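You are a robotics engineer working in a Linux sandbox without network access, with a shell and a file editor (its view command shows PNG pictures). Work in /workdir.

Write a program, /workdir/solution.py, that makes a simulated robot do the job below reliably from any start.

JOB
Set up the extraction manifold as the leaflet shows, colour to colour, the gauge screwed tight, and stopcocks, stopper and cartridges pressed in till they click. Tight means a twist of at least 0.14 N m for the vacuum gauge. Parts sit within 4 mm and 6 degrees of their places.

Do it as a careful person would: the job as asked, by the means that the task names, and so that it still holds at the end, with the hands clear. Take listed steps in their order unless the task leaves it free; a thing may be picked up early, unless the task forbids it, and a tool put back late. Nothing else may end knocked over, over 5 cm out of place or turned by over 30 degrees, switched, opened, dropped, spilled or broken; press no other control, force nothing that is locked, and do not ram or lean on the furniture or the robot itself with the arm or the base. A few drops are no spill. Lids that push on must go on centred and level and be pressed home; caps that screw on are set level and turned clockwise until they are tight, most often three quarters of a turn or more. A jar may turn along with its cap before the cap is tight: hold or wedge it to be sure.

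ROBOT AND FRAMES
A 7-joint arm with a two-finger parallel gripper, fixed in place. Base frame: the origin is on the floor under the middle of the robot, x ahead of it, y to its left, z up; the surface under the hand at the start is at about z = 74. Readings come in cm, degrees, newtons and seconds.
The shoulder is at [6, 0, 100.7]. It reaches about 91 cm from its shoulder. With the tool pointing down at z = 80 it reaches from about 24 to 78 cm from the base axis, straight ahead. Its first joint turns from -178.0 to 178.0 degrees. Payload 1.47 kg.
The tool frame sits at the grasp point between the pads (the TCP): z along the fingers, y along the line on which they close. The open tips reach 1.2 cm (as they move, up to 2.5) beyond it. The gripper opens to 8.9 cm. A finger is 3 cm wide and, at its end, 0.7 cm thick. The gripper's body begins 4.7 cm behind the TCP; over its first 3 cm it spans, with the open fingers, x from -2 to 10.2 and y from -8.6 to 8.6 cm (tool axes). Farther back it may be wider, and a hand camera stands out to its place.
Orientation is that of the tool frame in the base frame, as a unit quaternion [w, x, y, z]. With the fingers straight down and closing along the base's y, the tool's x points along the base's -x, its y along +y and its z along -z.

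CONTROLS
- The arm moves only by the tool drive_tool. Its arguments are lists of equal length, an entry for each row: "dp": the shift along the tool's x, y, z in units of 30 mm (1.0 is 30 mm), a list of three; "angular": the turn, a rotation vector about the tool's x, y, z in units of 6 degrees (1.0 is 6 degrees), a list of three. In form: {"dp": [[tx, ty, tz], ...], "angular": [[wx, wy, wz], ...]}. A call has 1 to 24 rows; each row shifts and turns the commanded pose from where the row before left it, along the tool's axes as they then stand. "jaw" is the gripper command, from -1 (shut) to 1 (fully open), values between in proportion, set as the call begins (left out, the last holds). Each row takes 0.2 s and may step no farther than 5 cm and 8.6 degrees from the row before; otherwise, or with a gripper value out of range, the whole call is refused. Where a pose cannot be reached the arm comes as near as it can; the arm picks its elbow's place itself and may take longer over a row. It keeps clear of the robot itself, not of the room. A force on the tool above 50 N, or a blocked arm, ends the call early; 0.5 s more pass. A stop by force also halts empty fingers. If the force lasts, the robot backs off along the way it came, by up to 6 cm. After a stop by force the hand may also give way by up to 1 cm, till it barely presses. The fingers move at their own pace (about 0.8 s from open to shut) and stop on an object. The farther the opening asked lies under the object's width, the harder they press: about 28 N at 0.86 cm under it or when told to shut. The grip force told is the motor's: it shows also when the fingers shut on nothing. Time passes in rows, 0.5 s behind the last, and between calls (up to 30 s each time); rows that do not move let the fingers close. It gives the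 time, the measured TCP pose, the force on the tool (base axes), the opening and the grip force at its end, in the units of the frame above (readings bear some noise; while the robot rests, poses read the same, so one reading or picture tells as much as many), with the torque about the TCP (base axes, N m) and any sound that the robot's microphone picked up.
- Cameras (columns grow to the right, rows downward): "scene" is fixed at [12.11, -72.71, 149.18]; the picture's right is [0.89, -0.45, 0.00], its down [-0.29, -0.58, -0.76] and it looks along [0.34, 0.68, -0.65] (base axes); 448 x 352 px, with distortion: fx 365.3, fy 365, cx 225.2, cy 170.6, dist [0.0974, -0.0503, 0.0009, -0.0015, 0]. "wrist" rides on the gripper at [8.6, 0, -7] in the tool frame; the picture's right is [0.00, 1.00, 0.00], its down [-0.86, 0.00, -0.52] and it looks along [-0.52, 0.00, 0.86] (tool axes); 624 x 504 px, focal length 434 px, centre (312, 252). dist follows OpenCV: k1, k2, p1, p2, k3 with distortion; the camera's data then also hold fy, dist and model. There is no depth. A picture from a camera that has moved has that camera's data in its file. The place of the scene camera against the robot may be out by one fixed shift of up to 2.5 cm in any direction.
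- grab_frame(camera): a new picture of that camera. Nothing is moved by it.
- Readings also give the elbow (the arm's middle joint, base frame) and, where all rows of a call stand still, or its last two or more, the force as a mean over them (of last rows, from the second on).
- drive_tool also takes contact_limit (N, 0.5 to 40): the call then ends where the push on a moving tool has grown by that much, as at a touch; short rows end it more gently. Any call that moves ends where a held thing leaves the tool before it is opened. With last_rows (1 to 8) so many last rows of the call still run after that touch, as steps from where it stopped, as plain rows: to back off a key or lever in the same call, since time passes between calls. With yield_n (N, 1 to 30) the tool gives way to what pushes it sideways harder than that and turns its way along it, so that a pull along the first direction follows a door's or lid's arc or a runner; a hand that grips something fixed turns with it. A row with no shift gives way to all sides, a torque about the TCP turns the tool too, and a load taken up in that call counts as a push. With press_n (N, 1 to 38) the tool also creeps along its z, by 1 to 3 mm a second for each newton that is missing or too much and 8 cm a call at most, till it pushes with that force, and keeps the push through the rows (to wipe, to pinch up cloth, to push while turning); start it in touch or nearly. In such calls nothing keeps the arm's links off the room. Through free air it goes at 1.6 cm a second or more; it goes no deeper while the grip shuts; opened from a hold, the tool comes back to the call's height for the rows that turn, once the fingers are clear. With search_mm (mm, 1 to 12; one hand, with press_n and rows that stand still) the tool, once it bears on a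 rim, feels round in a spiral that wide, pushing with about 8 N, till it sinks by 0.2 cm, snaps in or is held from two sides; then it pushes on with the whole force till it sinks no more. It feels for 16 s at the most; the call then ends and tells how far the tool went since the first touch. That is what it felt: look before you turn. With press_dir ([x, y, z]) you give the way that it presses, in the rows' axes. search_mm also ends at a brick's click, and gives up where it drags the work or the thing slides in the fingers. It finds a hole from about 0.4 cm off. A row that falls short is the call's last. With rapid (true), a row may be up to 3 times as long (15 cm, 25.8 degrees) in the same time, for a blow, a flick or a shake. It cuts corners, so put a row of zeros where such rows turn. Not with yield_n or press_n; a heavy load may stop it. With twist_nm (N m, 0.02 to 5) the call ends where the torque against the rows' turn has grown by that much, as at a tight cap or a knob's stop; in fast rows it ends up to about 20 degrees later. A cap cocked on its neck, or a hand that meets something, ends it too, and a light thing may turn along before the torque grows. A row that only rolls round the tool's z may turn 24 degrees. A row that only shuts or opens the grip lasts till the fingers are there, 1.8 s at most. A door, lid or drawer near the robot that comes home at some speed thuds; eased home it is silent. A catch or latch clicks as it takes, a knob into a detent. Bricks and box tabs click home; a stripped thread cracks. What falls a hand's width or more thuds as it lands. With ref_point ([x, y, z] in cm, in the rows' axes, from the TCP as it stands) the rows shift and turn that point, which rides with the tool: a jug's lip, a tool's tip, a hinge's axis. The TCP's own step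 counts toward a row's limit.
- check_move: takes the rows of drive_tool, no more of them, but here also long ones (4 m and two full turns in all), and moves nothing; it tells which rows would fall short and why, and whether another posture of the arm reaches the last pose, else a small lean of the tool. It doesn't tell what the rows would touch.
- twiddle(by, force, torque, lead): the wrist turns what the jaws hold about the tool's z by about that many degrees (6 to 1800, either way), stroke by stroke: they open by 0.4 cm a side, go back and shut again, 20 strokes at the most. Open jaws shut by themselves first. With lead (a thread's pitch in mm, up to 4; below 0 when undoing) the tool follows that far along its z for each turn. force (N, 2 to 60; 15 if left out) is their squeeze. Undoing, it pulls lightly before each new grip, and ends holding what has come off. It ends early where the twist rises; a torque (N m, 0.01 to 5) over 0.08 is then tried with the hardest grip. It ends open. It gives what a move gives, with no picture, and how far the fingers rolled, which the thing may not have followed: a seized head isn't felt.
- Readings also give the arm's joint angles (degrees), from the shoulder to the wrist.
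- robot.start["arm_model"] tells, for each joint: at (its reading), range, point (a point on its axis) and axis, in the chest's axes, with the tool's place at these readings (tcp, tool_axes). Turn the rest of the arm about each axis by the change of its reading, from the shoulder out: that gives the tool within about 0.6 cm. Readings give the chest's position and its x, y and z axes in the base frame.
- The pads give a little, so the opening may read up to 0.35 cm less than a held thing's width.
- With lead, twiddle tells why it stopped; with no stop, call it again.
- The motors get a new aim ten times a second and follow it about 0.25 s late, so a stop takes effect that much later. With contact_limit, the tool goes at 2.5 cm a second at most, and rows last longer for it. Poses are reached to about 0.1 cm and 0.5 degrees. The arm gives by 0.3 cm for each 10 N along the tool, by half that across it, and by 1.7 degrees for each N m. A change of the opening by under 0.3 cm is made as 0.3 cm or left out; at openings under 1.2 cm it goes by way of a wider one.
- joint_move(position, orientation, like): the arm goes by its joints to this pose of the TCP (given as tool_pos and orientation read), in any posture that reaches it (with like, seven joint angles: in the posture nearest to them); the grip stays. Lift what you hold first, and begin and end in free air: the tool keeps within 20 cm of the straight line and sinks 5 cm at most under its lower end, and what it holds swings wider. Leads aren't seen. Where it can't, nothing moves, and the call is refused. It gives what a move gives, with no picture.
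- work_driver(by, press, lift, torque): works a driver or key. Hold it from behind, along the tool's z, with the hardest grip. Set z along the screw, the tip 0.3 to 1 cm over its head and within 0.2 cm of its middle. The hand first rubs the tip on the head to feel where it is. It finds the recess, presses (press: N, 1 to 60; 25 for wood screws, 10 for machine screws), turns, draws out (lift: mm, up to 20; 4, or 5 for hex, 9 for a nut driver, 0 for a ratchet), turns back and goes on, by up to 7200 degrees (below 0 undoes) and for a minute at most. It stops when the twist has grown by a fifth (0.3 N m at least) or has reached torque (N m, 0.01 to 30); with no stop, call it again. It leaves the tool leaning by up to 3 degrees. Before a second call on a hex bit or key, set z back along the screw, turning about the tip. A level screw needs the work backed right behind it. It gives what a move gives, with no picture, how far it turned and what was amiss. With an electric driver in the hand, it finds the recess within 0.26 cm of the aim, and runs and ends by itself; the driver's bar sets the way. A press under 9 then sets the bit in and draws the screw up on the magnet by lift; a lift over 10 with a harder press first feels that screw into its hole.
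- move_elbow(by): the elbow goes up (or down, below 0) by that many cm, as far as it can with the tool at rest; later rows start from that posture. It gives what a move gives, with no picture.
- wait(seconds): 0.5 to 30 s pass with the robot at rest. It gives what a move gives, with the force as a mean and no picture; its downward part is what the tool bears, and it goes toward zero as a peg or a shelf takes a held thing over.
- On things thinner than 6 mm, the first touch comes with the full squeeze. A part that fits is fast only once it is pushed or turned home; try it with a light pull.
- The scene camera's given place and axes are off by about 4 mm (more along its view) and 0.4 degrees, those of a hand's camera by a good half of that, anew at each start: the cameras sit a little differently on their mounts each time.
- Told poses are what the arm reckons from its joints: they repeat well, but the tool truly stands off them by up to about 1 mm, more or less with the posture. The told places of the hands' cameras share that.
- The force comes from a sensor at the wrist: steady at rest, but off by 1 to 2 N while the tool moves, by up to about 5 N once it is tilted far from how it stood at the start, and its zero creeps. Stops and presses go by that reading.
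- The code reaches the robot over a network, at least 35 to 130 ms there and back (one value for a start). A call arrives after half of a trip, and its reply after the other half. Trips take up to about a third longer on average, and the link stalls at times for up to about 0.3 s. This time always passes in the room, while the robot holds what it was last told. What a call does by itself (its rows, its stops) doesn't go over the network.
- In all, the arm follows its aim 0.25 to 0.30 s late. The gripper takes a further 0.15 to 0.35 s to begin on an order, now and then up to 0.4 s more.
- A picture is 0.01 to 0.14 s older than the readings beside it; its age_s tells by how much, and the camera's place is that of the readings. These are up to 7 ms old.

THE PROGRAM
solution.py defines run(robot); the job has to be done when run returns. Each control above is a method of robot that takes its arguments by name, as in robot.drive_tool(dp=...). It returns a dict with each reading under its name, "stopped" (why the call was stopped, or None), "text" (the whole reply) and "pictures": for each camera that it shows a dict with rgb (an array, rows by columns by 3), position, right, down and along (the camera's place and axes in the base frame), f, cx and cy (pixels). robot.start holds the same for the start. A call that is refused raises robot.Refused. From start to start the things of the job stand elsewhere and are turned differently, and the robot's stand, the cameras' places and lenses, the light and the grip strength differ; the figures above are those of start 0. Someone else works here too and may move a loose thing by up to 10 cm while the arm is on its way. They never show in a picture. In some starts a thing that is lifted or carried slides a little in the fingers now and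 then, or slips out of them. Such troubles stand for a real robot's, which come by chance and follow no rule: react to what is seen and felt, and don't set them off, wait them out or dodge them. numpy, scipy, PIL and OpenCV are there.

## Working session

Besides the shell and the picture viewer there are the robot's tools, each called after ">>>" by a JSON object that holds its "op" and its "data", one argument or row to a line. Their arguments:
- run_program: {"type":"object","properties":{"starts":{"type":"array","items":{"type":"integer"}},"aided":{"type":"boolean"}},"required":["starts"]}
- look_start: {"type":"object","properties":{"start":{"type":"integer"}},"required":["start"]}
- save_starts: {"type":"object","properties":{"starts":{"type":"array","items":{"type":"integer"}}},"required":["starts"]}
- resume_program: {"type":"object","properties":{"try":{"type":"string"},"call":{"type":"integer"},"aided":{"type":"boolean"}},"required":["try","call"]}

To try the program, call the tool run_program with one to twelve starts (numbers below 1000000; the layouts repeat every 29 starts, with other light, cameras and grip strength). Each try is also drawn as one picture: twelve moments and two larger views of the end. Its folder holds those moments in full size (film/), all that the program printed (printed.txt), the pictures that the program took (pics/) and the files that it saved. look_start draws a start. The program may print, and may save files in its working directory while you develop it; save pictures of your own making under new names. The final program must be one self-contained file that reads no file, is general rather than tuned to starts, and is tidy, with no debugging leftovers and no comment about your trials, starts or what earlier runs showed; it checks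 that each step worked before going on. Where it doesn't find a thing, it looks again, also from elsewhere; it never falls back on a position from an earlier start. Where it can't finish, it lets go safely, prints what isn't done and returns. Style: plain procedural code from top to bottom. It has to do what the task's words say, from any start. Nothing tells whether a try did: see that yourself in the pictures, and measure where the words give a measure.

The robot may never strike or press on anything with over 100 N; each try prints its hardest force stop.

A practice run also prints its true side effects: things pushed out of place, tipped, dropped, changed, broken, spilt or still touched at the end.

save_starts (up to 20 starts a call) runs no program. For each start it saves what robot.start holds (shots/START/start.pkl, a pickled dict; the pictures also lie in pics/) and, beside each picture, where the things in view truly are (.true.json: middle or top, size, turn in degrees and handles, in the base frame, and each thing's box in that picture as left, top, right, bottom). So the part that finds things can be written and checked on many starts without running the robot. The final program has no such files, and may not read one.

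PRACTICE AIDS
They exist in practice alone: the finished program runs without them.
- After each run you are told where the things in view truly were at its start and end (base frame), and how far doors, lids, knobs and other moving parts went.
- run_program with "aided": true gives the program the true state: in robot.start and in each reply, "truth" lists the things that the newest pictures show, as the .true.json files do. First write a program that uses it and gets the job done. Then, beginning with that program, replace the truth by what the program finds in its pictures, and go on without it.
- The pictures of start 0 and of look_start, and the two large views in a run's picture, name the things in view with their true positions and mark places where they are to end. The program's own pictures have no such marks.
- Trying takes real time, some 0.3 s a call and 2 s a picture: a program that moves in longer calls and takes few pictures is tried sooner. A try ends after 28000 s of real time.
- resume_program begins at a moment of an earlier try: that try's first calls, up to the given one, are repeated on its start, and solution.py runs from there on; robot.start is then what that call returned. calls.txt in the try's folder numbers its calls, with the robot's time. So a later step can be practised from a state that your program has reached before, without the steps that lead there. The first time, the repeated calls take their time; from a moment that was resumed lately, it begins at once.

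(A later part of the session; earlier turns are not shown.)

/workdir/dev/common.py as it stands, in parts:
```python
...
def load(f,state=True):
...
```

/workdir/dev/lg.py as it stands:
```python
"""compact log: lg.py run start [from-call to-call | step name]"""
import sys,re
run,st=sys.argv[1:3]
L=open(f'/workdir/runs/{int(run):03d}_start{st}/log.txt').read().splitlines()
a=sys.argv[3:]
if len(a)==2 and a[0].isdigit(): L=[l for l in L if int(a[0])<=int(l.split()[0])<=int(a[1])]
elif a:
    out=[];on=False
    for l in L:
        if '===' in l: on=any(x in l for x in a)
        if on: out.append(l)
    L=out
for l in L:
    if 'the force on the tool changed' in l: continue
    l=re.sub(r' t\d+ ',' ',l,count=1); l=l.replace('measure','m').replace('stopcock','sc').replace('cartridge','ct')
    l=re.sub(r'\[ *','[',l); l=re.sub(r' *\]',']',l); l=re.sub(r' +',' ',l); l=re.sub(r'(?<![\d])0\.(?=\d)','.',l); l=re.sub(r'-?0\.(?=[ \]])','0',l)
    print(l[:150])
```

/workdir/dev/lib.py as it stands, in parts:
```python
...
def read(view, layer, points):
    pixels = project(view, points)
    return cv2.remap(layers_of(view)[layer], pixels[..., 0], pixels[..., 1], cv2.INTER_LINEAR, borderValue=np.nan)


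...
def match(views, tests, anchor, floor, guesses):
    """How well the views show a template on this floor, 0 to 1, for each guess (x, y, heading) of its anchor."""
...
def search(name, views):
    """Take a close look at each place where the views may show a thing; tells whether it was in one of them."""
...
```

>>> {"op": "run_program", "data": {
  "starts": [128,129,130,131,132,133,134,135,136,137,138,139]
}}

```text
start 128: the program ran to its end; ended at 2129 s after 1180 calls; force stops 0; side effects: none; picture: runs/030_start128/film.png
truly, at the start (base frame, cm): collection rack middle [9.1, 62.6, 79.6], turned -47.0 degrees; manifold lid middle [21.6, 77.8, 77.3], turned 58.0 degrees; red collection tube middle [6.0, 47.4, 79.5], turned -48.0 degrees; yellow collection tube middle [-0.8, 55.0, 79.5], turned -48.0 degrees; green collection tube middle [8.3, 44.9, 79.5], turned -48.0 degrees; blue collection tube middle [1.5, 52.5, 79.5], turned -48.0 degrees; purple collection tube middle [3.8, 49.9, 79.5], turned -48.0 degrees; red stopcock middle [42.7, 22.7, 74.5], turned -51.0 degrees; red extraction cartridge middle [35.0, 30.7, 74.9], turned -88.0 degrees; yellow stopcock middle [39.6, 14.8, 74.5], turned -125.0 degrees; yellow extraction cartridge middle [68.9, 3.4, 74.9], turned -69.0 degrees; green stopcock middle [40.8, 51.5, 74.5], turned -47.0 degrees; green extraction cartridge middle [77.0, 39.9, 74.9], turned -88.0 degrees; blue stopcock middle [56.3, -2.8, 74.5], turned 25.0 degrees; blue extraction cartridge middle [27.7, 23.7, 74.9], turned -43.0 degrees; purple stopcock middle [65.3, 36.3, 74.5], turned 124.0 degrees
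truly, at the end (base frame, cm): collection rack middle [34.9, 45.7, 80.4], turned -45.0 degrees; manifold lid middle [35.0, 45.4, 87.3], turned -45.0 degrees; red stopcock middle [28.9, 51.3, 90.1], turned -45.0 degrees; red extraction cartridge middle [29.0, 51.5, 95.0], turned -7.0 degrees; yellow stopcock middle [31.0, 49.2, 90.1], turned -45.0 degrees; yellow extraction cartridge middle [31.2, 49.3, 94.9], turned -59.0 degrees; green stopcock middle [33.1, 47.1, 90.1], turned -45.0 degrees; green extraction cartridge middle [33.2, 47.2, 94.9], turned -54.0 degrees; blue stopcock middle [36.6, 43.5, 90.1], turned -44.0 degrees; blue extraction cartridge middle [36.8, 43.7, 94.9], turned 3.0 degrees; purple stopcock middle [38.8, 41.4, 90.1], turned -43.0 degrees; purple extraction cartridge middle [38.9, 41.6, 94.9], turned -60.0 degrees; blanking stopper middle [41.0, 39.4, 89.6], turned 70.0 degrees; vacuum gauge middle [47.2, 33.4, 83.3], turned -80.0 degrees; vacuum tank middle [37.3, 43.3, 80.4], turned -45.0 degrees; collection tube stand middle [3.8, 49.9, 76.0], turned -48.0 degrees
At the yellow stopcock: the yellow stopcock has turned in the fingers.
At the purple stopcock: the purple stopcock slipped out of the fingers.
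The manifold is set up.

start 129: the program ran to its end; ended at 2201 s after 1217 calls; force stops 0; side effects: none; picture: runs/030_start129/film.png
truly, at the start (base frame, cm): collection rack middle [44.9, 39.4, 79.6], turned -81.0 degrees; manifold lid middle [61.5, 39.0, 77.3], turned -79.0 degrees; red collection tube middle [33.0, 36.1, 79.5], turned -92.0 degrees; yellow collection tube middle [33.4, 46.3, 79.5], turned -92.0 degrees; green collection tube middle [32.9, 32.7, 79.5], turned -92.0 degrees; blue collection tube middle [33.3, 42.9, 79.5], turned -92.0 degrees; purple collection tube middle [33.2, 39.5, 79.5], turned -92.0 degrees; red stopcock middle [43.9, -4.4, 74.7], turned 154.0 degrees; red extraction cartridge middle [57.0, -41.0, 74.9], turned -125.0 degrees; yellow stopcock middle [54.0, -9.4, 74.5], turned 29.0 degrees; yellow extraction cartridge middle [36.0, -2.9, 74.9], turned 68.0 degrees; green stopcock middle [66.7, 16.3, 74.5], turned 59.0 degrees; green extraction cartridge middle [42.8, -9.3, 74.9], turned 160.0 degrees; blue stopcock middle [52.0, -18.5, 74.5], turned 1.0 degrees; blue extraction cartridge middle [65.5, 6.9, 74.9], turned -94.0 degrees; purple stopcock middle [67.7, -3.1, 74.5], turned 76.0 degrees
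truly, at the end (base frame, cm): collection rack middle [52.0, 12.6, 80.4], turned -90.0 degrees; manifold lid middle [52.0, 12.5, 87.3], turned -90.0 degrees; red collection tube middle [52.0, 21.2, 80.3], turned -89.0 degrees; red stopcock middle [51.8, 21.0, 90.1], turned -90.0 degrees; red extraction cartridge middle [52.0, 21.0, 94.9], turned 36.0 degrees; yellow stopcock middle [51.8, 18.0, 90.1], turned -90.0 degrees; yellow extraction cartridge middle [52.0, 18.0, 94.9], turned -79.0 degrees; green stopcock middle [51.8, 15.0, 90.1], turned -91.0 degrees; green extraction cartridge middle [52.0, 15.0, 94.9], turned -67.0 degrees; blue stopcock middle [51.7, 10.0, 90.1], turned -91.0 degrees; blue extraction cartridge middle [52.0, 10.0, 94.9], turned -61.0 degrees; purple stopcock middle [51.7, 7.0, 90.1], turned -90.0 degrees; purple extraction cartridge middle [51.9, 7.0, 94.9], turned -108.0 degrees; blanking stopper middle [51.9, 4.0, 89.6], turned 4.0 degrees; vacuum gauge middle [52.0, -4.7, 83.3], turned 13.0 degrees; vacuum tank middle [52.0, 9.2, 80.4], turned -90.0 degrees
At the blue stopcock: the blue stopcock slipped out of the fingers.
The manifold is set up.

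start 130: the program ran to its end; ended at 2485 s after 1383 calls; force stops 0; side effects: none; picture: runs/030_start130/film.png
truly, at the start (base frame, cm): collection rack middle [44.6, 51.1, 79.6], turned -73.0 degrees; manifold lid middle [60.0, 42.7, 77.3], turned -98.0 degrees; red collection tube middle [32.0, 30.6, 79.5], turned -94.0 degrees; yellow collection tube middle [32.7, 40.8, 79.5], turned -94.0 degrees; green collection tube middle [31.8, 27.2, 79.5], turned -94.0 degrees; blue collection tube middle [32.4, 37.4, 79.5], turned -94.0 degrees; purple collection tube middle [32.2, 34.0, 79.5], turned -94.0 degrees; red stopcock middle [44.6, -2.9, 74.7], turned -73.0 degrees; red extraction cartridge middle [52.5, -20.8, 74.9], turned 93.0 degrees; yellow stopcock middle [40.2, -7.6, 74.5], turned 91.0 degrees; yellow extraction cartridge middle [36.8, 1.6, 74.9], turned -22.0 degrees; green stopcock middle [61.6, -3.6, 74.5], turned -115.0 degrees; green extraction cartridge middle [67.1, -13.3, 74.9], turned 110.0 degrees; blue stopcock middle [48.3, -29.7, 74.5], turned -5.0 degrees; blue extraction cartridge middle [37.8, 10.8, 74.9], turned 34.0 degrees; purple stopcock middle [32.8, -5.4, 74.5], turned 46.0 degrees
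truly, at the end (base frame, cm): collection rack middle [51.9, 12.6, 80.4], turned -90.0 degrees; manifold lid middle [52.1, 12.5, 87.3], turned -90.0 degrees; red collection tube middle [51.9, 21.1, 80.3], turned -90.0 degrees; red stopcock middle [51.8, 21.0, 90.1], turned -89.0 degrees; red extraction cartridge middle [52.0, 21.0, 94.9], turned 3.0 degrees; yellow stopcock middle [51.9, 18.0, 90.1], turned -89.0 degrees; yellow extraction cartridge middle [52.1, 18.0, 94.9], turned -56.0 degrees; green stopcock middle [51.9, 15.0, 90.1], turned -90.0 degrees; green extraction cartridge middle [52.1, 15.0, 94.9], turned -49.0 degrees; blue stopcock middle [51.9, 10.0, 90.1], turned -89.0 degrees; blue extraction cartridge middle [52.0, 10.0, 95.0], turned -9.0 degrees; purple stopcock middle [51.9, 7.0, 90.1], turned -90.0 degrees; purple extraction cartridge middle [52.1, 7.0, 94.9], turned -67.0 degrees; blanking stopper middle [52.1, 4.0, 89.6], turned -59.0 degrees; vacuum gauge middle [52.0, -4.7, 83.3], turned -32.0 degrees; vacuum tank middle [52.0, 9.2, 80.4], turned -90.0 degrees
At the red stopcock: the red stopcock has turned in the fingers.
At the red stopcock: the red stopcock has turned in the fingers.
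At the yellow stopcock: the yellow stopcock slipped out of the fingers.
At the green stopcock: the green stopcock has turned in the fingers.
At the purple stopcock: the purple stopcock was not where it had been.
The manifold is set up.

start 131: the program ran to its end; ended at 1945 s after 1112 calls; force stops 0; side effects: none; picture: runs/030_start131/film.png
truly, at the start (base frame, cm): collection rack middle [41.7, 35.5, 79.6], turned -84.0 degrees; manifold lid middle [62.4, 39.3, 77.3], turned 156.0 degrees; red collection tube middle [31.9, 22.2, 79.5], turned -89.0 degrees; yellow collection tube middle [31.8, 32.4, 79.5], turned -89.0 degrees; green collection tube middle [32.0, 18.8, 79.5], turned -89.0 degrees; blue collection tube middle [31.9, 29.0, 79.5], turned -89.0 degrees; purple collection tube middle [31.9, 25.6, 79.5], turned -89.0 degrees; red stopcock middle [63.8, -18.0, 74.7], turned 60.0 degrees; red extraction cartridge middle [62.6, -4.4, 74.9], turned -80.0 degrees; yellow stopcock middle [31.9, -16.7, 74.5], turned -92.0 degrees; yellow extraction cartridge middle [47.4, -19.9, 74.9], turned 12.0 degrees; green stopcock middle [31.7, 12.4, 74.5], turned 43.0 degrees; green extraction cartridge middle [61.5, -40.6, 74.9], turned -127.0 degrees; blue stopcock middle [51.3, -49.7, 74.5], turned -101.0 degrees; blue extraction cartridge middle [33.2, -4.2, 74.9], turned -35.0 degrees; purple stopcock middle [62.5, -51.2, 74.5], turned -137.0 degrees
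truly, at the end (base frame, cm): collection rack middle [47.1, 2.6, 80.4], turned -90.0 degrees; manifold lid middle [46.9, 2.4, 87.3], turned -91.0 degrees; red stopcock middle [46.8, 10.9, 90.1], turned -91.0 degrees; red extraction cartridge middle [47.0, 10.9, 94.9], turned 22.0 degrees; yellow stopcock middle [46.7, 7.9, 90.1], turned -90.0 degrees; yellow extraction cartridge middle [46.9, 7.9, 94.9], turned -54.0 degrees; green stopcock middle [46.7, 4.9, 90.1], turned -91.0 degrees; green extraction cartridge middle [46.9, 4.9, 94.9], turned -50.0 degrees; blue stopcock middle [46.7, -0.1, 90.1], turned -90.0 degrees; blue extraction cartridge middle [46.9, -0.1, 94.9], turned -28.0 degrees; purple stopcock middle [46.6, -3.1, 90.1], turned -90.0 degrees; purple extraction cartridge middle [46.8, -3.1, 94.9], turned -109.0 degrees; blanking stopper middle [46.8, -6.1, 89.6], turned 7.0 degrees; vacuum gauge middle [46.8, -14.7, 83.3], turned 143.0 degrees; vacuum tank middle [47.0, -0.8, 80.4], turned -91.0 degrees; leaflet middle [80.7, -1.9, 87.3], turned -81.0 degrees
At the purple stopcock: the purple stopcock was not where it had been.
The manifold is set up.

start 132: the program ran to its end; ended at 2433 s after 1348 calls; force stops 0; side effects: none; picture: runs/030_start132/film.png
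truly, at the start (base frame, cm): collection rack middle [52.4, 48.1, 79.6], turned -103.0 degrees; manifold lid middle [70.2, 53.3, 77.3], turned 107.0 degrees; red collection tube middle [36.5, 31.4, 79.5], turned -82.0 degrees; yellow collection tube middle [35.1, 41.5, 79.5], turned -82.0 degrees; green collection tube middle [37.0, 28.1, 79.5], turned -82.0 degrees; blue collection tube middle [35.5, 38.2, 79.5], turned -82.0 degrees; purple collection tube middle [36.0, 34.8, 79.5], turned -82.0 degrees; red stopcock middle [31.7, 1.6, 74.7], turned -148.0 degrees; red extraction cartridge middle [74.3, -29.6, 74.9], turned 67.0 degrees; yellow stopcock middle [46.8, -39.0, 74.5], turned 50.0 degrees; yellow extraction cartridge middle [40.4, 12.1, 74.9], turned 160.0 degrees; green stopcock middle [36.4, 18.1, 74.5], turned 134.0 degrees; green extraction cartridge middle [28.8, -14.6, 74.9], turned -78.0 degrees; blue stopcock middle [51.3, -7.5, 74.5], turned 163.0 degrees; blue extraction cartridge middle [32.3, -6.5, 74.9], turned -73.0 degrees; purple stopcock middle [58.0, -4.8, 74.5], turned -137.0 degrees
truly, at the end (base frame, cm): collection rack middle [51.9, 17.6, 80.4], turned -90.0 degrees; manifold lid middle [52.0, 17.4, 87.3], turned -90.0 degrees; red stopcock middle [51.8, 25.9, 90.1], turned -89.0 degrees; red extraction cartridge middle [52.0, 25.9, 94.9], turned 59.0 degrees; yellow stopcock middle [51.8, 22.9, 90.1], turned -89.0 degrees; yellow extraction cartridge middle [52.0, 23.0, 94.9], turned -109.0 degrees; green stopcock middle [51.8, 19.9, 90.1], turned -90.0 degrees; green extraction cartridge middle [52.0, 19.9, 95.0], turned -110.0 degrees; blue stopcock middle [51.9, 14.9, 90.1], turned -90.0 degrees; blue extraction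 cartridge middle [52.1, 14.9, 94.9], turned -11.0 degrees; purple stopcock middle [51.9, 11.9, 90.1], turned -89.0 degrees; purple extraction cartridge middle [52.1, 11.9, 94.9], turned -114.0 degrees; blanking stopper middle [52.1, 8.9, 89.6], turned -32.0 degrees; vacuum gauge middle [52.0, 0.3, 83.3], turned 179.0 degrees; vacuum tank middle [52.0, 14.2, 80.4], turned -90.0 degrees; collection tube stand middle [36.0, 34.8, 76.0], turned -82.0 degrees
At the yellow stopcock: the yellow stopcock has turned in the fingers.
At the blue stopcock: the blue stopcock has turned in the fingers.
At the blue stopcock: the blue stopcock has turned in the fingers.
The manifold is set up.

start 133: the program ran to its end; ended at 1984 s after 1119 calls; force stops 0; side effects: none; picture: runs/030_start133/film.png
truly, at the start (base frame, cm): collection rack middle [45.9, 49.6, 79.6], turned -85.0 degrees; manifold lid middle [65.9, 57.2, 77.3], turned 123.0 degrees; red collection tube middle [30.6, 40.9, 79.5], turned -81.0 degrees; green collection tube middle [31.1, 37.5, 79.5], turned -81.0 degrees; purple collection tube middle [30.1, 44.2, 79.5], turned -81.0 degrees; red stopcock middle [44.2, 0.5, 74.7], turned -77.0 degrees; red extraction cartridge middle [34.1, -24.8, 74.9], turned -128.0 degrees; yellow stopcock middle [50.3, -28.3, 74.5], turned 174.0 degrees; yellow extraction cartridge middle [27.4, 12.9, 74.9], turned 135.0 degrees; green stopcock middle [26.2, -17.6, 74.5], turned 108.0 degrees; green extraction cartridge middle [52.3, 1.2, 74.9], turned 38.0 degrees; blue stopcock middle [37.2, -31.9, 74.5], turned 5.0 degrees; blue extraction cartridge middle [33.1, 25.3, 74.9], turned -45.0 degrees; purple stopcock middle [47.5, -33.9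, 74.5], turned 23.0 degrees; purple extraction cartridge middle [70.5, -15.7, 74.9], turned -7.0 degrees; blanking stopper middle [34.6, -16.7, 74.6], turned -23.0 degrees
truly, at the end (base frame, cm): collection rack middle [47.0, 22.6, 80.4], turned -90.0 degrees; manifold lid middle [47.1, 22.5, 87.3], turned -90.0 degrees; red stopcock middle [46.8, 31.0, 90.1], turned -90.0 degrees; red extraction cartridge middle [47.0, 31.0, 94.9], turned 79.0 degrees; yellow stopcock middle [46.8, 28.0, 90.1], turned -90.0 degrees; yellow extraction cartridge middle [47.0, 28.0, 94.9], turned -79.0 degrees; green stopcock middle [46.8, 25.0, 90.1], turned -90.0 degrees; green extraction cartridge middle [47.0, 25.0, 94.9], turned -72.0 degrees; blue stopcock middle [46.9, 20.0, 90.1], turned -90.0 degrees; blue extraction cartridge middle [47.1, 20.0, 94.9], turned -17.0 degrees; purple stopcock middle [46.9, 17.0, 90.1], turned -89.0 degrees; purple extraction cartridge middle [47.1, 17.0, 95.0], turned -80.0 degrees; blanking stopper middle [47.1, 14.0, 89.6], turned 34.0 degrees; vacuum gauge middle [46.9, 5.3, 83.3], turned -71.0 degrees; vacuum tank middle [47.0, 19.2, 80.4], turned -90.0 degrees; leaflet middle [74.2, 19.6, 87.3], turned -79.0 degrees
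The manifold is set up.

start 134: the program ran to its end; ended at 2093 s after 1163 calls; force stops 0; side effects: none; picture: runs/030_start134/film.png
truly, at the start (base frame, cm): collection rack middle [48.8, 39.1, 79.6], turned -101.0 degrees; manifold lid middle [69.0, 46.4, 77.3], turned -101.0 degrees; red collection tube middle [33.4, 34.3, 79.5], turned -83.0 degrees; yellow collection tube middle [32.1, 44.4, 79.5], turned -83.0 degrees; green collection tube middle [33.8, 30.9, 79.5], turned -83.0 degrees; blue collection tube middle [32.5, 41.0, 79.5], turned -83.0 degrees; purple collection tube middle [32.9, 37.6, 79.5], turned -83.0 degrees; red stopcock middle [52.8, -9.8, 74.7], turned 137.0 degrees; red extraction cartridge middle [73.4, -29.8, 74.9], turned -112.0 degrees; yellow stopcock middle [41.4, 1.3, 74.5], turned -116.0 degrees; yellow extraction cartridge middle [62.0, -8.4, 74.9], turned 139.0 degrees; green stopcock middle [61.3, 8.8, 74.5], turned 147.0 degrees; green extraction cartridge middle [33.7, -27.0, 74.9], turned -25.0 degrees; blue stopcock middle [66.9, 2.5, 74.5], turned 95.0 degrees; blue extraction cartridge middle [34.9, -11.1, 74.9], turned 117.0 degrees; purple stopcock middle [48.4, -38.9, 74.5], turned 131.0 degrees
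truly, at the end (base frame, cm): collection rack middle [51.9, 12.7, 80.4], turned -90.0 degrees; manifold lid middle [51.9, 12.5, 87.3], turned -90.0 degrees; red stopcock middle [51.7, 21.0, 90.1], turned -90.0 degrees; red extraction cartridge middle [51.9, 21.0, 94.9], turned -84.0 degrees; yellow stopcock middle [51.7, 18.0, 90.1], turned -89.0 degrees; yellow extraction cartridge middle [51.9, 18.0, 94.9], turned -54.0 degrees; green stopcock middle [51.7, 15.0, 90.1], turned -90.0 degrees; green extraction cartridge middle [51.9, 15.0, 94.9], turned -74.0 degrees; blue stopcock middle [51.7, 10.0, 90.1], turned -90.0 degrees; blue extraction cartridge middle [51.9, 10.0, 94.9], turned -16.0 degrees; purple stopcock middle [51.7, 7.0, 90.1], turned -90.0 degrees; purple extraction cartridge middle [51.9, 7.0, 94.9], turned -116.0 degrees; blanking stopper middle [51.9, 4.0, 89.6], turned 25.0 degrees; vacuum gauge middle [51.9, -4.7, 83.3], turned 146.0 degrees; vacuum tank middle [52.0, 9.3, 80.4], turned -90.0 degrees; leaflet middle [82.1, 1.7, 87.3], turned -94.0 degrees
At the red cartridge: the red cartridge was not where it had been.
The manifold is set up.

start 135: the program ran to its end; ended at 2028 s after 1163 calls; force stops 0; side effects: none; picture: runs/030_start135/film.png
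truly, at the start (base frame, cm): collection rack middle [45.5, 29.7, 79.6], turned -66.0 degrees; manifold lid middle [62.8, 35.1, 77.3], turned -79.0 degrees; red collection tube middle [31.5, 29.3, 79.5], turned -90.0 degrees; yellow collection tube middle [31.5, 39.5, 79.5], turned -90.0 degrees; green collection tube middle [31.5, 25.9, 79.5], turned -90.0 degrees; blue collection tube middle [31.5, 36.1, 79.5], turned -90.0 degrees; purple collection tube middle [31.5, 32.7, 79.5], turned -90.0 degrees; red stopcock middle [63.4, 1.5, 74.7], turned -96.0 degrees; red extraction cartridge middle [66.3, -28.7, 74.9], turned -25.0 degrees; yellow stopcock middle [67.5, -22.2, 74.5], turned 99.0 degrees; yellow extraction cartridge middle [33.6, -40.0, 74.9], turned 38.0 degrees; blue stopcock middle [38.1, 1.7, 74.5], turned -90.0 degrees; blue extraction cartridge middle [42.0, -10.9, 74.9], turned 145.0 degrees; purple stopcock middle [62.8, -11.1, 74.5], turned 64.0 degrees; purple extraction cartridge middle [71.8, -37.2, 74.9], turned 173.0 degrees; vacuum gauge middle [30.1, -22.1, 76.3], turned -64.0 degrees
truly, at the end (base frame, cm): collection rack middle [52.1, 2.5, 80.4], turned -90.0 degrees; manifold lid middle [51.9, 2.3, 87.3], turned -90.0 degrees; red stopcock middle [51.7, 10.8, 90.1], turned -89.0 degrees; red extraction cartridge middle [51.9, 10.8, 94.9], turned -4.0 degrees; yellow stopcock middle [51.7, 7.8, 90.1], turned -90.0 degrees; yellow extraction cartridge middle [51.9, 7.9, 94.9], turned -72.0 degrees; green stopcock middle [51.7, 4.8, 90.1], turned -90.0 degrees; green extraction cartridge middle [51.9, 4.8, 94.9], turned 159.0 degrees; blue stopcock middle [51.7, -0.2, 90.1], turned -90.0 degrees; blue extraction cartridge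 middle [51.9, -0.2, 95.0], turned 0.0 degrees; purple stopcock middle [51.7, -3.2, 90.1], turned -89.0 degrees; purple extraction cartridge middle [51.9, -3.2, 95.0], turned -62.0 degrees; blanking stopper middle [51.9, -6.2, 89.6], turned 11.0 degrees; vacuum gauge middle [52.0, -14.8, 83.3], turned -96.0 degrees; vacuum tank middle [52.0, -0.8, 80.4], turned -90.0 degrees; leaflet middle [84.0, -7.1, 87.3], turned -94.0 degrees
At the blue stopcock: the blue stopcock has turned in the fingers.
The manifold is set up.

start 136: the program ran to its end; ended at 2612 s after 1492 calls; force stops 0; side effects: none; picture: runs/030_start136/film.png
truly, at the start (base frame, cm): collection rack middle [41.9, 46.4, 79.6], turned -109.0 degrees; manifold lid middle [68.8, 50.4, 77.3], turned 132.0 degrees; red collection tube middle [29.0, 28.6, 79.5], turned -95.0 degrees; yellow collection tube middle [29.9, 38.7, 79.5], turned -95.0 degrees; green collection tube middle [28.8, 25.2, 79.5], turned -95.0 degrees; blue collection tube middle [29.6, 35.3, 79.5], turned -95.0 degrees; purple collection tube middle [29.3, 31.9, 79.5], turned -95.0 degrees; red stopcock middle [33.9, 7.0, 74.7], turned -145.0 degrees; red extraction cartridge middle [45.0, -42.2, 74.9], turned 76.0 degrees; yellow stopcock middle [47.6, -8.7, 74.5], turned 111.0 degrees; yellow extraction cartridge middle [57.9, 2.3, 74.9], turned 47.0 degrees; green stopcock middle [27.8, -33.9, 74.5], turned -11.0 degrees; green extraction cartridge middle [57.4, 18.8, 74.9], turned -106.0 degrees; blue stopcock middle [35.6, -3.2, 74.5], turned -145.0 degrees; blue extraction cartridge middle [75.9, -24.9, 74.9], turned 155.0 degrees; purple stopcock middle [59.2, -19.8, 74.5], turned -61.0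 degrees
truly, at the end (base frame, cm): collection rack middle [47.1, 12.6, 80.4], turned -90.0 degrees; manifold lid middle [46.9, 12.4, 87.3], turned -90.0 degrees; red stopcock middle [46.7, 20.9, 90.1], turned -90.0 degrees; red extraction cartridge middle [46.9, 21.0, 94.9], turned 57.0 degrees; yellow stopcock middle [46.7, 17.9, 90.1], turned -89.0 degrees; yellow extraction cartridge middle [46.9, 18.0, 94.9], turned -90.0 degrees; green stopcock middle [46.7, 14.9, 90.1], turned -90.0 degrees; green extraction cartridge middle [46.9, 14.9, 94.9], turned -55.0 degrees; blue stopcock middle [46.7, 9.9, 90.1], turned -90.0 degrees; blue extraction cartridge middle [46.9, 9.9, 94.9], turned -14.0 degrees; purple stopcock middle [46.7, 6.9, 90.1], turned -90.0 degrees; purple extraction cartridge middle [46.9, 7.0, 94.9], turned -65.0 degrees; blanking stopper middle [46.9, 3.9, 89.6], turned -40.0 degrees; vacuum gauge middle [47.0, -4.7, 83.3], turned -114.0 degrees; vacuum tank middle [47.0, 9.2, 80.4], turned -90.0 degrees; leaflet middle [78.7, 13.0, 87.3], turned -81.0 degrees
At the green stopcock: the green stopcock has turned in the fingers.
At the green stopcock: the green stopcock has turned in the fingers.
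At the blue stopcock: the blue stopcock has turned in the fingers.
At the blue stopcock: the blue stopcock has turned in the fingers.
At the blue stopcock: the blue stopcock has turned in the fingers.
At the blue stopcock: the blue stopcock has turned in the fingers.
At the blue stopcock: the blue stopcock slipped out of the fingers.
The manifold is set up.

start 137: the program ran to its end; ended at 2156 s after 1243 calls; force stops 0; side effects: none; picture: runs/030_start137/film.png
truly, at the start (base frame, cm): collection rack middle [15.1, 53.2, 79.6], turned -46.0 degrees; manifold lid middle [28.5, 79.9, 77.3], turned 11.0 degrees; red collection tube middle [8.3, 47.5, 79.5], turned -47.0 degrees; yellow collection tube middle [1.4, 55.0, 79.5], turned -47.0 degrees; green collection tube middle [10.6, 45.0, 79.5], turned -47.0 degrees; blue collection tube middle [3.7, 52.5, 79.5], turned -47.0 degrees; purple collection tube middle [6.0, 50.0, 79.5], turned -47.0 degrees; red stopcock middle [69.4, 37.1, 74.7], turned 67.0 degrees; red extraction cartridge middle [79.7, 6.8, 74.9], turned -116.0 degrees; yellow stopcock middle [74.0, 22.1, 74.5], turned -140.0 degrees; yellow extraction cartridge middle [72.8, 29.5, 74.9], turned -178.0 degrees; green stopcock middle [58.2, 20.4, 74.5], turned 68.0 degrees; green extraction cartridge middle [44.2, 15.3, 74.9], turned 74.0 degrees; blue stopcock middle [66.4, -4.4, 74.7], turned -25.0 degrees; blue extraction cartridge middle [33.9, 26.6, 74.9], turned -115.0 degrees; purple stopcock middle [74.1, 8.8, 74.5], turned 84.0 degrees
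truly, at the end (base frame, cm): collection rack middle [38.5, 42.3, 80.4], turned -45.0 degrees; manifold lid middle [38.6, 42.0, 87.3], turned -45.0 degrees; red stopcock middle [32.5, 47.9, 90.1], turned -45.0 degrees; red extraction cartridge middle [32.6, 48.0, 94.9], turned 90.0 degrees; yellow stopcock middle [34.6, 45.8, 90.1], turned -45.0 degrees; yellow extraction cartridge middle [34.7, 45.9, 94.9], turned -70.0 degrees; green stopcock middle [36.7, 43.6, 90.1], turned -44.0 degrees; green extraction cartridge middle [36.8, 43.9, 95.0], turned -49.0 degrees; blue stopcock middle [40.2, 40.1, 90.1], turned -45.0 degrees; blue extraction cartridge middle [40.4, 40.2, 94.9], turned 37.0 degrees; purple stopcock middle [42.3, 38.0, 90.1], turned -44.0 degrees; purple extraction cartridge middle [42.5, 38.1, 94.9], turned -26.0 degrees; blanking stopper middle [44.6, 36.0, 89.6], turned 14.0 degrees; vacuum gauge middle [50.7, 29.9, 83.3], turned 117.0 degrees; vacuum tank middle [40.8, 39.8, 80.4], turned -45.0 degrees; collection tube stand middle [6.0, 50.0, 76.0], turned -47.0 degrees
The green stopcock has been moved.
At the green stopcock: the green stopcock has turned in the fingers.
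At the blue stopcock: the blue stopcock slipped out of the fingers.
At the red cartridge: the fingers did not get a true hold on the red cartridge.
The manifold is set up.

start 138: the program ran to its end; ended at 2193 s after 1231 calls; force stops 0; side effects: none; picture: runs/030_start138/film.png
truly, at the start (base frame, cm): collection rack middle [35.8, 42.0, 79.6], turned -90.0 degrees; manifold lid middle [55.6, 43.9, 77.3], turned -88.0 degrees; red collection tube middle [27.5, 39.1, 79.5], turned -87.0 degrees; yellow collection tube middle [26.9, 49.3, 79.5], turned -87.0 degrees; green collection tube middle [27.6, 35.7, 79.5], turned -87.0 degrees; blue collection tube middle [27.1, 45.9, 79.5], turned -87.0 degrees; purple collection tube middle [27.3, 42.5, 79.5], turned -87.0 degrees; red stopcock middle [58.7, 13.4, 74.7], turned -150.0 degrees; red extraction cartridge middle [66.4, -10.5, 74.9], turned 83.0 degrees; yellow stopcock middle [72.0, -17.9, 74.5], turned 106.0 degrees; yellow extraction cartridge middle [63.7, -32.1, 74.9], turned 4.0 degrees; green stopcock middle [35.9, 13.3, 74.5], turned -171.0 degrees; green extraction cartridge middle [65.0, -21.8, 74.9], turned 32.0 degrees; blue stopcock middle [27.1, -11.3, 74.5], turned 153.0 degrees; blue extraction cartridge middle [37.1, -4.7, 74.9], turned -140.0 degrees; purple stopcock middle [32.5, 6.2, 74.5], turned -112.0 degrees
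truly, at the end (base frame, cm): collection rack middle [47.1, 12.6, 80.4], turned -90.0 degrees; manifold lid middle [47.0, 12.5, 87.3], turned -90.0 degrees; red collection tube middle [47.1, 21.2, 80.3], turned -72.0 degrees; red stopcock middle [46.8, 21.0, 90.1], turned -90.0 degrees; red extraction cartridge middle [47.0, 21.0, 94.9], turned 59.0 degrees; yellow stopcock middle [46.8, 18.0, 90.1], turned -89.0 degrees; yellow extraction cartridge middle [47.0, 18.0, 94.9], turned -71.0 degrees; green stopcock middle [46.8, 15.0, 90.1], turned -90.0 degrees; green extraction cartridge middle [47.0, 15.0, 94.9], turned -65.0 degrees; blue stopcock middle [46.9, 10.0, 90.1], turned -90.0 degrees; blue extraction cartridge middle [47.1, 10.0, 94.9], turned -16.0 degrees; purple stopcock middle [46.9, 7.0, 90.1], turned -89.0 degrees; purple extraction cartridge middle [47.1, 7.0, 94.9], turned 162.0 degrees; blanking stopper middle [47.1, 4.0, 89.6], turned -33.0 degrees; vacuum gauge middle [47.0, -4.7, 83.3], turned -17.0 degrees; vacuum tank middle [47.0, 9.2, 80.4], turned -90.0 degrees
At the yellow stopcock: the yellow stopcock slipped out of the fingers.
At the yellow stopcock: the yellow stopcock has turned in the fingers.
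At the blue stopcock: the blue stopcock has turned in the fingers.
At the purple stopcock: the purple stopcock has turned in the fingers.
The manifold is set up.

start 139: the program ran to its end; ended at 2127 s after 1240 calls; force stops 0; side effects: none; picture: runs/030_start139/film.png
truly, at the start (base frame, cm): collection rack middle [39.5, 51.9, 79.6], turned -94.0 degrees; manifold lid middle [60.3, 56.5, 77.3], turned -13.0 degrees; red collection tube middle [29.9, 37.9, 79.5], turned -80.0 degrees; yellow collection tube middle [28.1, 48.0, 79.5], turned -80.0 degrees; green collection tube middle [30.5, 34.6, 79.5], turned -80.0 degrees; blue collection tube middle [28.7, 44.6, 79.5], turned -80.0 degrees; purple collection tube middle [29.3, 41.3, 79.5], turned -80.0 degrees; red stopcock middle [45.7, -14.3, 74.5], turned 163.0 degrees; red extraction cartridge middle [43.8, -33.1, 74.9], turned 17.0 degrees; yellow stopcock middle [59.9, -13.0, 74.7], turned 16.0 degrees; yellow extraction cartridge middle [39.0, -33.4, 74.9], turned 112.0 degrees; green stopcock middle [60.4, -4.0, 74.5], turned -94.0 degrees; green extraction cartridge middle [31.0, 5.3, 74.9], turned -159.0 degrees; blue stopcock middle [27.9, -1.0, 74.5], turned 179.0 degrees; blue extraction cartridge middle [42.0, 1.0, 74.9], turned -10.0 degrees; purple stopcock middle [51.0, -30.9, 74.5], turned 42.0 degrees
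truly, at the end (base frame, cm): collection rack middle [47.1, 22.7, 80.4], turned -90.0 degrees; manifold lid middle [46.9, 22.4, 87.3], turned -90.0 degrees; red stopcock middle [46.8, 30.9, 90.1], turned -91.0 degrees; red extraction cartridge middle [47.0, 30.9, 94.9], turned 19.0 degrees; yellow stopcock middle [46.8, 27.9, 90.1], turned -89.0 degrees; yellow extraction cartridge middle [47.0, 27.9, 94.9], turned -100.0 degrees; green stopcock middle [46.8, 24.9, 90.1], turned -90.0 degrees; green extraction cartridge middle [47.0, 24.9, 94.9], turned -95.0 degrees; blue stopcock middle [46.7, 19.9, 90.1], turned -91.0 degrees; blue extraction cartridge middle [46.9, 19.9, 94.9], turned -54.0 degrees; purple stopcock middle [46.7, 16.9, 90.1], turned -90.0 degrees; purple extraction cartridge middle [46.9, 17.2, 95.0], turned -105.0 degrees; blanking stopper middle [46.9, 13.9, 89.6], turned -58.0 degrees; vacuum gauge middle [47.0, 5.3, 83.3], turned -20.0 degrees; vacuum tank middle [47.0, 19.3, 80.4], turned -90.0 degrees; collection tube stand middle [29.3, 41.3, 76.0], turned -80.0 degrees
At the yellow stopcock: the yellow stopcock slipped out of the fingers.
The yellow stopcock has been moved.
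At the yellow stopcock: the yellow stopcock has turned in the fingers.
At the purple stopcock: the fingers did not get a true hold on the purple stopcock.
At the purple cartridge: the purple cartridge slipped out of the fingers.
At the purple cartridge: the hand met something on its way out.
The manifold is set up.
```

```bash
cd /workdir/dev; python lg.py 030 136 "blue stopcock" | grep -v deviates | cut -c1-190 | head -150
```

```text
794 === blue sc
799 m blue sc .83 d[.11 .26 0] r[-166.4 4.8 -.2] at [34.68 -1.5 74.6]
799 m blue sc .84 d[-.33 .22 0] r[-1.666e+02 5.500e+00 -1.000e-01] at [34.68 -1.49 74.6]
799 plan blue sc -> None cost 16.8 ease 1 berth .15 hold 3.4 w2.0 pitch 0 head 0 seat [65.3 -23.8 74.6] 70
804 m blue sc .78 d[.03 -.01 0] r[3. 0 .1] at [34.69 -1.52 74.6]
808 gap 2.03 for 2.05
819 m blue sc .75 d[-.05 .33 -.01] r[1.1 0 -2.6] at [65.02 -23.71 74.59]
819 plan blue sc -> sc stand cost 7.2 ease 1 berth .15 hold 2.0 w1.2 pitch 60 head 0 seat [4.8 0 4.6] -120
824 m blue sc .86 d[.02 -.02 -.01] r[-9. 0 .2] at [65.05 -23.7 74.59]
826 touch .02
828 gap 1.21 for 1.2
831 refused a move was refused: it found no way there; nothing moved
839 m blue sc .74 d[.01 -.01 -.01] r[1.2 .2 -.1] at [40.98 -28.33 80.81]
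839 m sc stand .99 d[-.01 -.01 -.02] r[.1 0 0] at [40.99 -23.5 73.98]
841 hop (0, 0) h.07 off [.03 0]
845 m blue sc .76 d[.04 .04 .03] r[0 0 -8.8] at [41.03 -28.27 78.59]
845 seated blue sc [-.01 -.06 .04] [.1 .1 -8.8]
845 plan blue sc -> lid cost .9 ease 1 berth .15 hold .0 w1.2 pitch 0 head 180 seat [2.5 0 8.] -90
850 m blue sc .84 d[-.01 -.03 .03] r[0 0 -2.4] at [41.02 -28.29 78.59]
855 gap 1.24 for 1.2
862 m lid .99 d[.08 .04 .03] r[0 .1 .2] at [46.99 12.61 84.03]
868 handle gain 276 at 330
868 m blue sc .46 d[.01 .02 0] r[.2 -.1 2.2] at [46.96 10.05 94.29]
868 TROUBLE blue sc: the blue sc has turned in the fingers
877 m blue sc .56 d[-.01 .01 .04] r[-.2 .2 -26.3] at [41.02 -31.54 80.9]
877 m sc stand .99 d[0 0 .01] r[.2 0 0] at [40.99 -23.5 74.01]
880 hop (0, 0) h.03 off [.01 -.04]
884 m blue sc .82 d[0 -.02 .02] r[.1 0 .6] at [40.99 -31.53 78.61]
884 seated blue sc [-.02 .02 .04] [0 .1 .6]
889 m lid .99 d[-.04 -.04 0] r[0 0 0] at [46.99 12.61 84.]
889 m lid .99 d[0 0 0] r[0 0 0] at [46.99 12.61 84.]
893 m blue sc .78 d[.04 0 .02] r[0 0 -.2] at [41.04 -31.54 78.61]
893 plan blue sc -> lid cost 1.0 ease 1 berth .15 hold .0 w1.2 pitch 0 head 180 seat [2.5 0 8.] -90
897 m blue sc .85 d[-.04 .01 .03] r[0 0 .3] at [41. -31.53 78.62]
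902 gap 1.24 for 1.2
909 m lid .99 d[0 -.02 .02] r[0 .1 0] at [47. 12.59 84.02]
915 handle gain 291 at 144
915 m blue sc .47 d[.02 .03 -.02] r[-.1 -.1 16.4] at [47.02 10.09 94.27]
915 TROUBLE blue sc: the blue sc has turned in the fingers
925 m blue sc .44 d[-.01 0 .02] r[-.1 .1 -4.4] at [41. -31.56 80.87]
925 m sc stand 1.00 d[0 0 .01] r[.1 0 0] at [40.99 -23.49 74.01]
929 hop (0, 0) h.01 off [.02 -.04]
933 m blue sc .77 d[.03 .01 .02] r[.1 -.1 -38.6] at [41.03 -31.49 78.61]
933 seated blue sc [-.02 -.03 .03] [0 .1 -38.6]
938 m lid .99 d[-.07 .02 .01] r[0 0 0] at [47. 12.61 84.01]
938 m lid .99 d[0 .02 .01] r[0 0 0] at [47. 12.61 84.01]
942 m blue sc .85 d[.02 -.03 .03] r[0 0 1.5] at [41.05 -31.52 78.62]
942 plan blue sc -> lid cost 1.1 ease 1 berth .15 hold .2 w1.2 pitch 0 head 180 seat [2.5 0 8.] -90
947 m blue sc .88 d[-.03 .02 .03] r[0 0 -.9] at [41.02 -31.5 78.62]
952 gap 1.24 for 1.2
959 m lid 1.00 d[0 -.01 .03] r[0 .1 0] at [46.99 12.6 84.03]
965 handle gain 261 at 330
965 m blue sc .50 d[0 .02 -.05] r[.1 .1 1.5] at [47.01 10.14 94.27]
965 TROUBLE blue sc: the blue sc has turned in the fingers
975 m blue sc .54 d[-.02 0 .03] r[-.2 .1 -29.5] at [41.05 -31.48 80.84]
975 m sc stand 1.00 d[.01 -.04 .01] r[-.1 0 0] at [41.01 -23.53 74.01]
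977 hop (0, 0) h-.04 off [0 -.05]
981 m blue sc .74 d[.01 -.06 .02] r[.1 -.1 2.4] at [41.03 -31.59 78.61]
981 seated blue sc [-.06 .04 0] [-.2 -.1 2.4]
986 m lid .99 d[0 .01 .01] r[0 0 0] at [47. 12.6 84.01]
990 m blue sc .75 d[.02 .01 .03] r[0 0 -.5] at [41.05 -31.59 78.62]
990 plan blue sc -> lid cost .9 ease 1 berth .15 hold .0 w1.2 pitch 0 head 180 seat [2.5 0 8.] -90
994 m blue sc .84 d[-.02 .01 .02] r[0 0 .8] at [41.04 -31.57 78.62]
999 gap 1.24 for 1.2
1006 m lid 1.00 d[-.01 -.02 .02] r[0 .1 0] at [46.98 12.59 84.02]
1012 handle gain 293 at 144
1012 m blue sc .42 d[0 .02 .01] r[-.6 0 15.1] at [46.98 10.19 94.3]
1012 TROUBLE blue sc: the blue sc has turned in the fingers
1021 m blue sc .43 d[-.01 .02 .03] r[-.3 .2 -1.1] at [40.97 -31.57 80.9]
1021 m sc stand 1.00 d[.01 .04 .01] r[0 0 0] at [41.01 -23.49 74.01]
1025 hop (0, 0) h.01 off [.09 .02]
1029 m blue sc .78 d[.09 .04 .02] r[.1 -.1 -41.3] at [41.11 -31.46 78.6]
1029 seated blue sc [-.06 -.08 .02] [-.1 0 -41.3]
1034 m lid .98 d[.01 .03 .01] r[0 0 0] at [47. 12.62 84.01]
1038 m blue sc .86 d[.04 -.02 .02] r[0 0 2.6] at [41.15 -31.47 78.61]
1038 plan blue sc -> lid cost 1.2 ease 1 berth .15 hold .2 w1.2 pitch 0 head 180 seat [2.5 0 8.] -90
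1042 m blue sc .86 d[-.05 -.01 .02] r[0 0 -1.9] at [41.1 -31.48 78.61]
1046 gap 1.24 for 1.2
1048 drive_tool: stopped in row 3: the held thing left the tool; the commande heard None F[1.2, .8, .8] at [41.16, -31.49, 85.02]
1048 TROUBLE blue sc: the blue sc slipped out of the fingers
1053 m lid .96 d[-.02 -.02 .02] r[0 0 0] at [46.98 12.6 84.02]
1057 m blue sc .68 d[0 .03 .03] r[0 0 45.8] at [41.02 -31.47 78.61]
1057 plan blue sc -> lid cost 1.1 ease 1 berth .15 hold .1 w1.2 pitch 0 head 180 seat [2.5 0 8.] -90
1061 m blue sc .91 d[-.01 -.01 .03] r[0 0 2.5] at [41.02 -31.48 78.61]
1066 gap 1.24 for 1.2
1073 m lid 1.00 d[.02 0 .03] r[0 .1 0] at [46.99 12.61 84.03]
1079 handle gain -138 at 0
1079 m blue sc .63 d[0 -.01 -.01] r[0 0 -.7] at [46.95 10.06 94.32]
1079 m lid .92 d[-.01 -.01 .02] r[.1 .2 0] at [46.98 12.59 84.02]
1081 hop (0, 0) h.12 off [.04 -.01]
1082 press 12 F[.6, .2, 10.1] at [47.13 10.07 92.09]
1083 drive_tool: None heard snap F[-.8, -1.1, 17.9] at [47.15, 10.06, 93.79]
1083 press 18 F[-.8, -1.1, 17.9] at [47.15 10.08 91.98]
1084 press 2 F[3.2, 1.7, 2.7] at [46.94 10.04 91.98]
1088 m blue sc .72 d[-.13 -.05 -.02] r[0 0 .2] at [46.9 10.03 92.]
1088 seated blue sc [.13 .05 -.02] [.1 .2 .2]
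```

View /workdir/runs/030_start136/film.png

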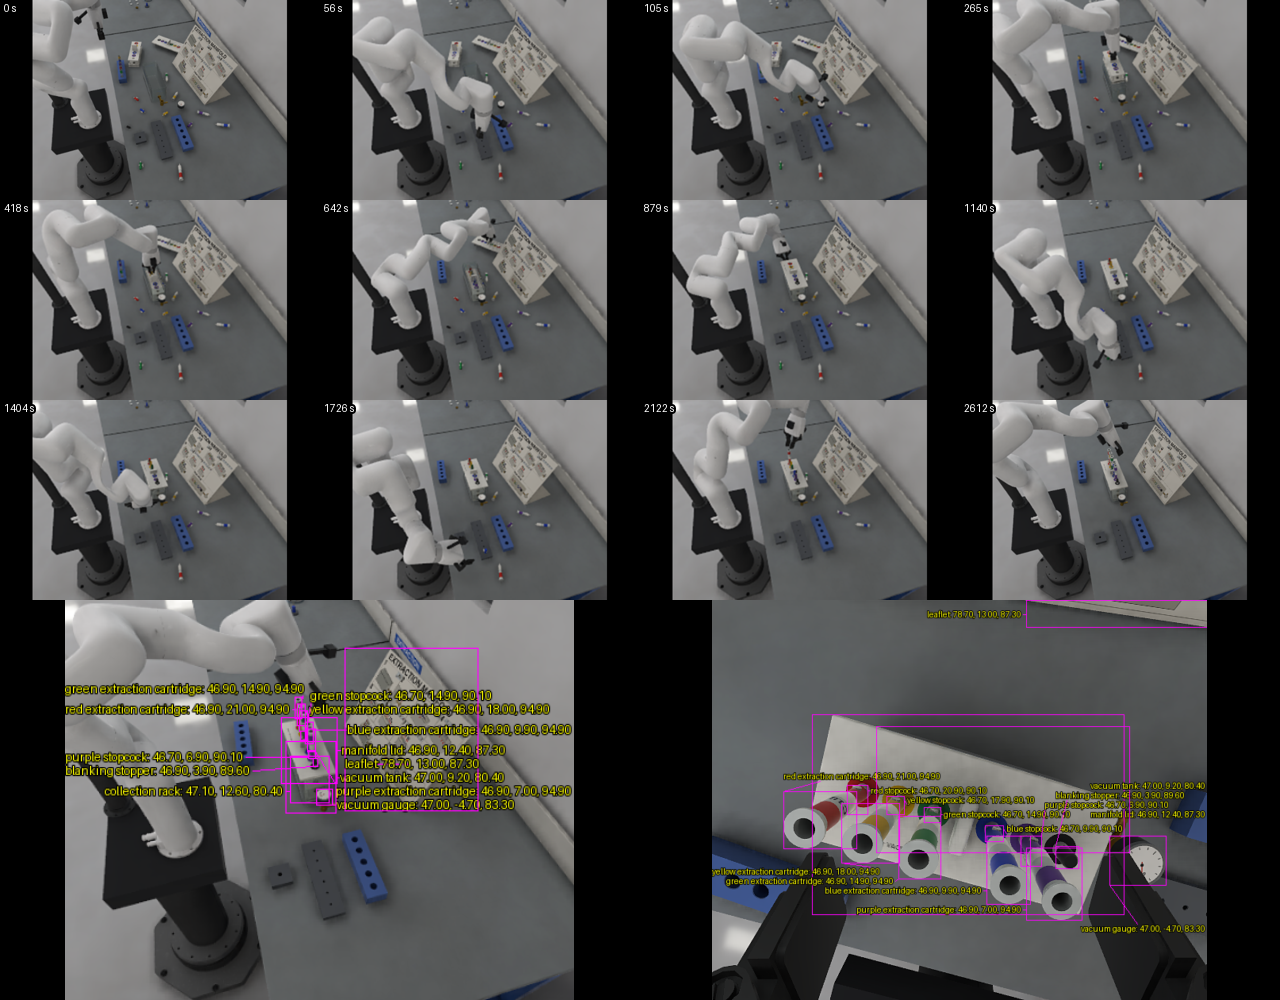

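```bash
cd /workdir/dev; cat > t_spin.py <<'E'
import re,glob,pickle,sys,numpy as np
rows=[]
for d in sorted(glob.glob('/workdir/runs/02[678]_*')+glob.glob('/workdir/runs/03*')):
    try: L=open(d+'/log.txt').read().splitlines()
    except: continue
    out=[]
    for i,l in enumerate(L):
        m=re.match(r'(\d+) t(\d+) handle gain (-?\d+) at (\d+)',l)
        if m:
            c=int(m[1]); g=int(m[3])
            # last gap call
            j=i
            while ' gap ' not in L[j]: j-=1
            gap=L[j].split()[3]
            k=j
            while ' measure ' not in L[k]: k-=1
            cv=int(L[k].split()[0])
            a=pickle.load(open(f'{d}/v{cv:04d}.pkl','rb'))['reading']; b=pickle.load(open(f'{d}/v{c:04d}.pkl','rb'))['reading']
            dj=np.array(b['joint angles'])-np.array(a['joint angles'])
            sp=re.search(r'r\[(.*?)\]',L[i+1])[1].split()[-1]
            bad='TROUBLE' in L[i+2]
            rows.append((d[-12:],L[i+1].split()[3],bad,g,int(m[4]),float(sp),gap,b['finger_gap'],b['grip_force'],round(dj[0]),round(dj[6]),round(dj[0]-dj[6])))
for r in rows:
    if r[2] or len(sys.argv)>1: print(*r)
import collections
print(len(rows),sum(r[2] for r in rows))
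for lo,hi in ((-400,-90),(-90,-45),(-45,0),(0,45),(45,90),(90,135),(135,400)):
    s=[r[2] for r in rows if lo<=r[-1]<hi]; print(lo,hi,len(s),sum(s))
for gp in sorted(set(r[6] for r in rows)):
    s=[r[2] for r in rows if r[6]==gp]; print(gp,len(s),sum(s))
per=collections.defaultdict(list)
for r in rows: per[r[0]].append(r)
for k,v in per.items(): print(k,len(v),sum(r[2] for r in v),np.mean([r[8] for r in v]).round(1),np.mean([r[7] for r in v]).round(3), [r[-1] for r in v])
E
python t_spin.py
```

```text
/026_start19 blue True 403 144 10.4 1.22 1.19 27.8 34 0 34
/027_start23 green True 323 216 -8.9 1.26 1.15 28.2 53 27 25
/027_start24 red True 91 348 -13.2 1.25 1.19 27.7 41 31 9
/027_start24 blue True 362 138 -1.1 1.25 1.19 28.0 40 8 32
028_start118 red True 316 144 3.6 1.24 1.15 27.7 36 36 0
030_start128 yellow True 263 30 22.2 1.23 1.16 27.9 34 21 13
030_start130 red True 360 138 13.4 1.24 1.21 28.4 57 2 55
030_start130 red True 296 36 27.3 1.24 1.16 28.7 54 0 53
030_start130 green True 328 144 1.4 1.24 1.21 28.4 50 24 25
030_start132 yellow True 319 138 -4.4 1.24 1.15 27.5 25 36 -11
030_start132 blue True 377 138 3.8 1.24 1.21 27.5 47 11 36
030_start132 blue True 304 144 -12.5 1.24 1.15 28.8 49 -5 54
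030_start135 blue True 350 222 27.7 1.23 1.2 27.4 35 2 33
030_start136 green True 338 144 4.1 1.24 1.21 28.0 57 25 32
030_start136 green True 338 324 0.2 1.24 1.21 27.8 61 -14 75
030_start136 blue True 276 330 2.2 1.24 1.15 27.7 57 13 44
030_start136 blue True 291 144 16.4 1.24 1.15 27.6 54 11 43
030_start136 blue True 261 330 1.5 1.24 1.15 27.3 53 -12 64
030_start136 blue True 293 144 15.1 1.24 1.15 27.9 56 13 43
030_start137 green True 265 24 20.9 1.22 1.16 28.0 18 21 -3
030_start138 yellow True 420 222 -14.4 1.23 1.23 27.8 64 36 28
030_start138 blue True 301 330 -23.8 1.23 1.16 28.4 54 19 35
030_start138 purple True 380 144 7.4 1.23 1.2 27.7 50 8 41
030_start139 yellow True 307 222 -19.9 1.25 1.22 27.5 56 32 24
177 24
-400 -90 0 0
-90 -45 0 0
-45 0 15 2
0 45 148 17
45 90 13 5
90 135 1 0
135 400 0 0
1.22 25 2
1.23 25 5
1.24 68 13
1.25 53 3
1.26 6 1
/026_start17 5 0 27.9 1.25 [-4, 36, 43, 38, 33]
/026_start19 4 1 28.0 1.212 [-44, 38, 35, 34]
/026_start20 5 0 27.8 1.25 [35, 35, 34, 42, 38]
/027_start19 5 0 27.8 1.22 [23, 42, 37, 34, 42]
/027_start22 5 0 27.7 1.24 [32, 24, 37, 36, 34]
/027_start23 6 1 27.9 1.242 [18, 4, 25, -3, 33, 41]
/027_start24 7 2 27.8 1.233 [9, 17, 27, 29, 32, 39, 26]
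/027_start25 5 0 27.9 1.25 [-18, -12, -1, 23, 18]
028_start116 5 0 28.0 1.24 [7, 17, 22, -1, 7]
028_start117 5 0 27.8 1.25 [31, 37, 29, 35, 38]
028_start118 6 1 28.0 1.225 [0, 29, 13, 12, -11, 8]
028_start119 5 0 28.1 1.25 [18, 21, 21, 21, 25]
028_start120 5 0 28.1 1.22 [9, 16, 20, 22, 22]
028_start121 5 0 28.0 1.24 [4, 21, -5, 23, 22]
028_start122 5 0 27.9 1.23 [3, 30, 19, -2, 3]
028_start123 5 0 27.9 1.24 [16, 14, 24, 102, 19]
028_start124 5 0 28.1 1.25 [4, 87, 21, 0, 21]
028_start125 5 0 27.8 1.22 [19, 30, 34, 17, 23]
028_start127 5 0 27.9 1.25 [15, 28, 19, 2, 7]
030_start128 6 1 27.9 1.218 [9, 13, 10, 18, -3, 41]
030_start129 5 0 28.0 1.24 [6, 22, 28, 26, 22]
030_start130 8 3 28.2 1.222 [55, 53, 37, 26, 25, 56, 29, 30]
030_start131 5 0 27.8 1.24 [15, 37, 36, 38, 31]
030_start132 8 3 27.8 1.214 [10, -11, 1, 20, 36, 54, 40, 24]
030_start133 5 0 27.9 1.25 [-8, 43, 46, 58, 39]
030_start134 5 0 27.9 1.24 [10, 22, 32, 23, 27]
030_start135 6 1 27.9 1.225 [25, 35, 40, 33, 45, 35]
030_start136 11 6 27.8 1.202 [36, 41, 32, 75, 68, 44, 43, 64, 43, 24, 42]
030_start137 6 1 27.7 1.21 [10, 20, -3, 17, 10, 7]
030_start138 8 3 28.0 1.217 [35, 28, -3, 38, 35, 53, 41, 71]
030_start139 6 1 27.8 1.245 [17, 24, 3, 41, 43, 39]
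```

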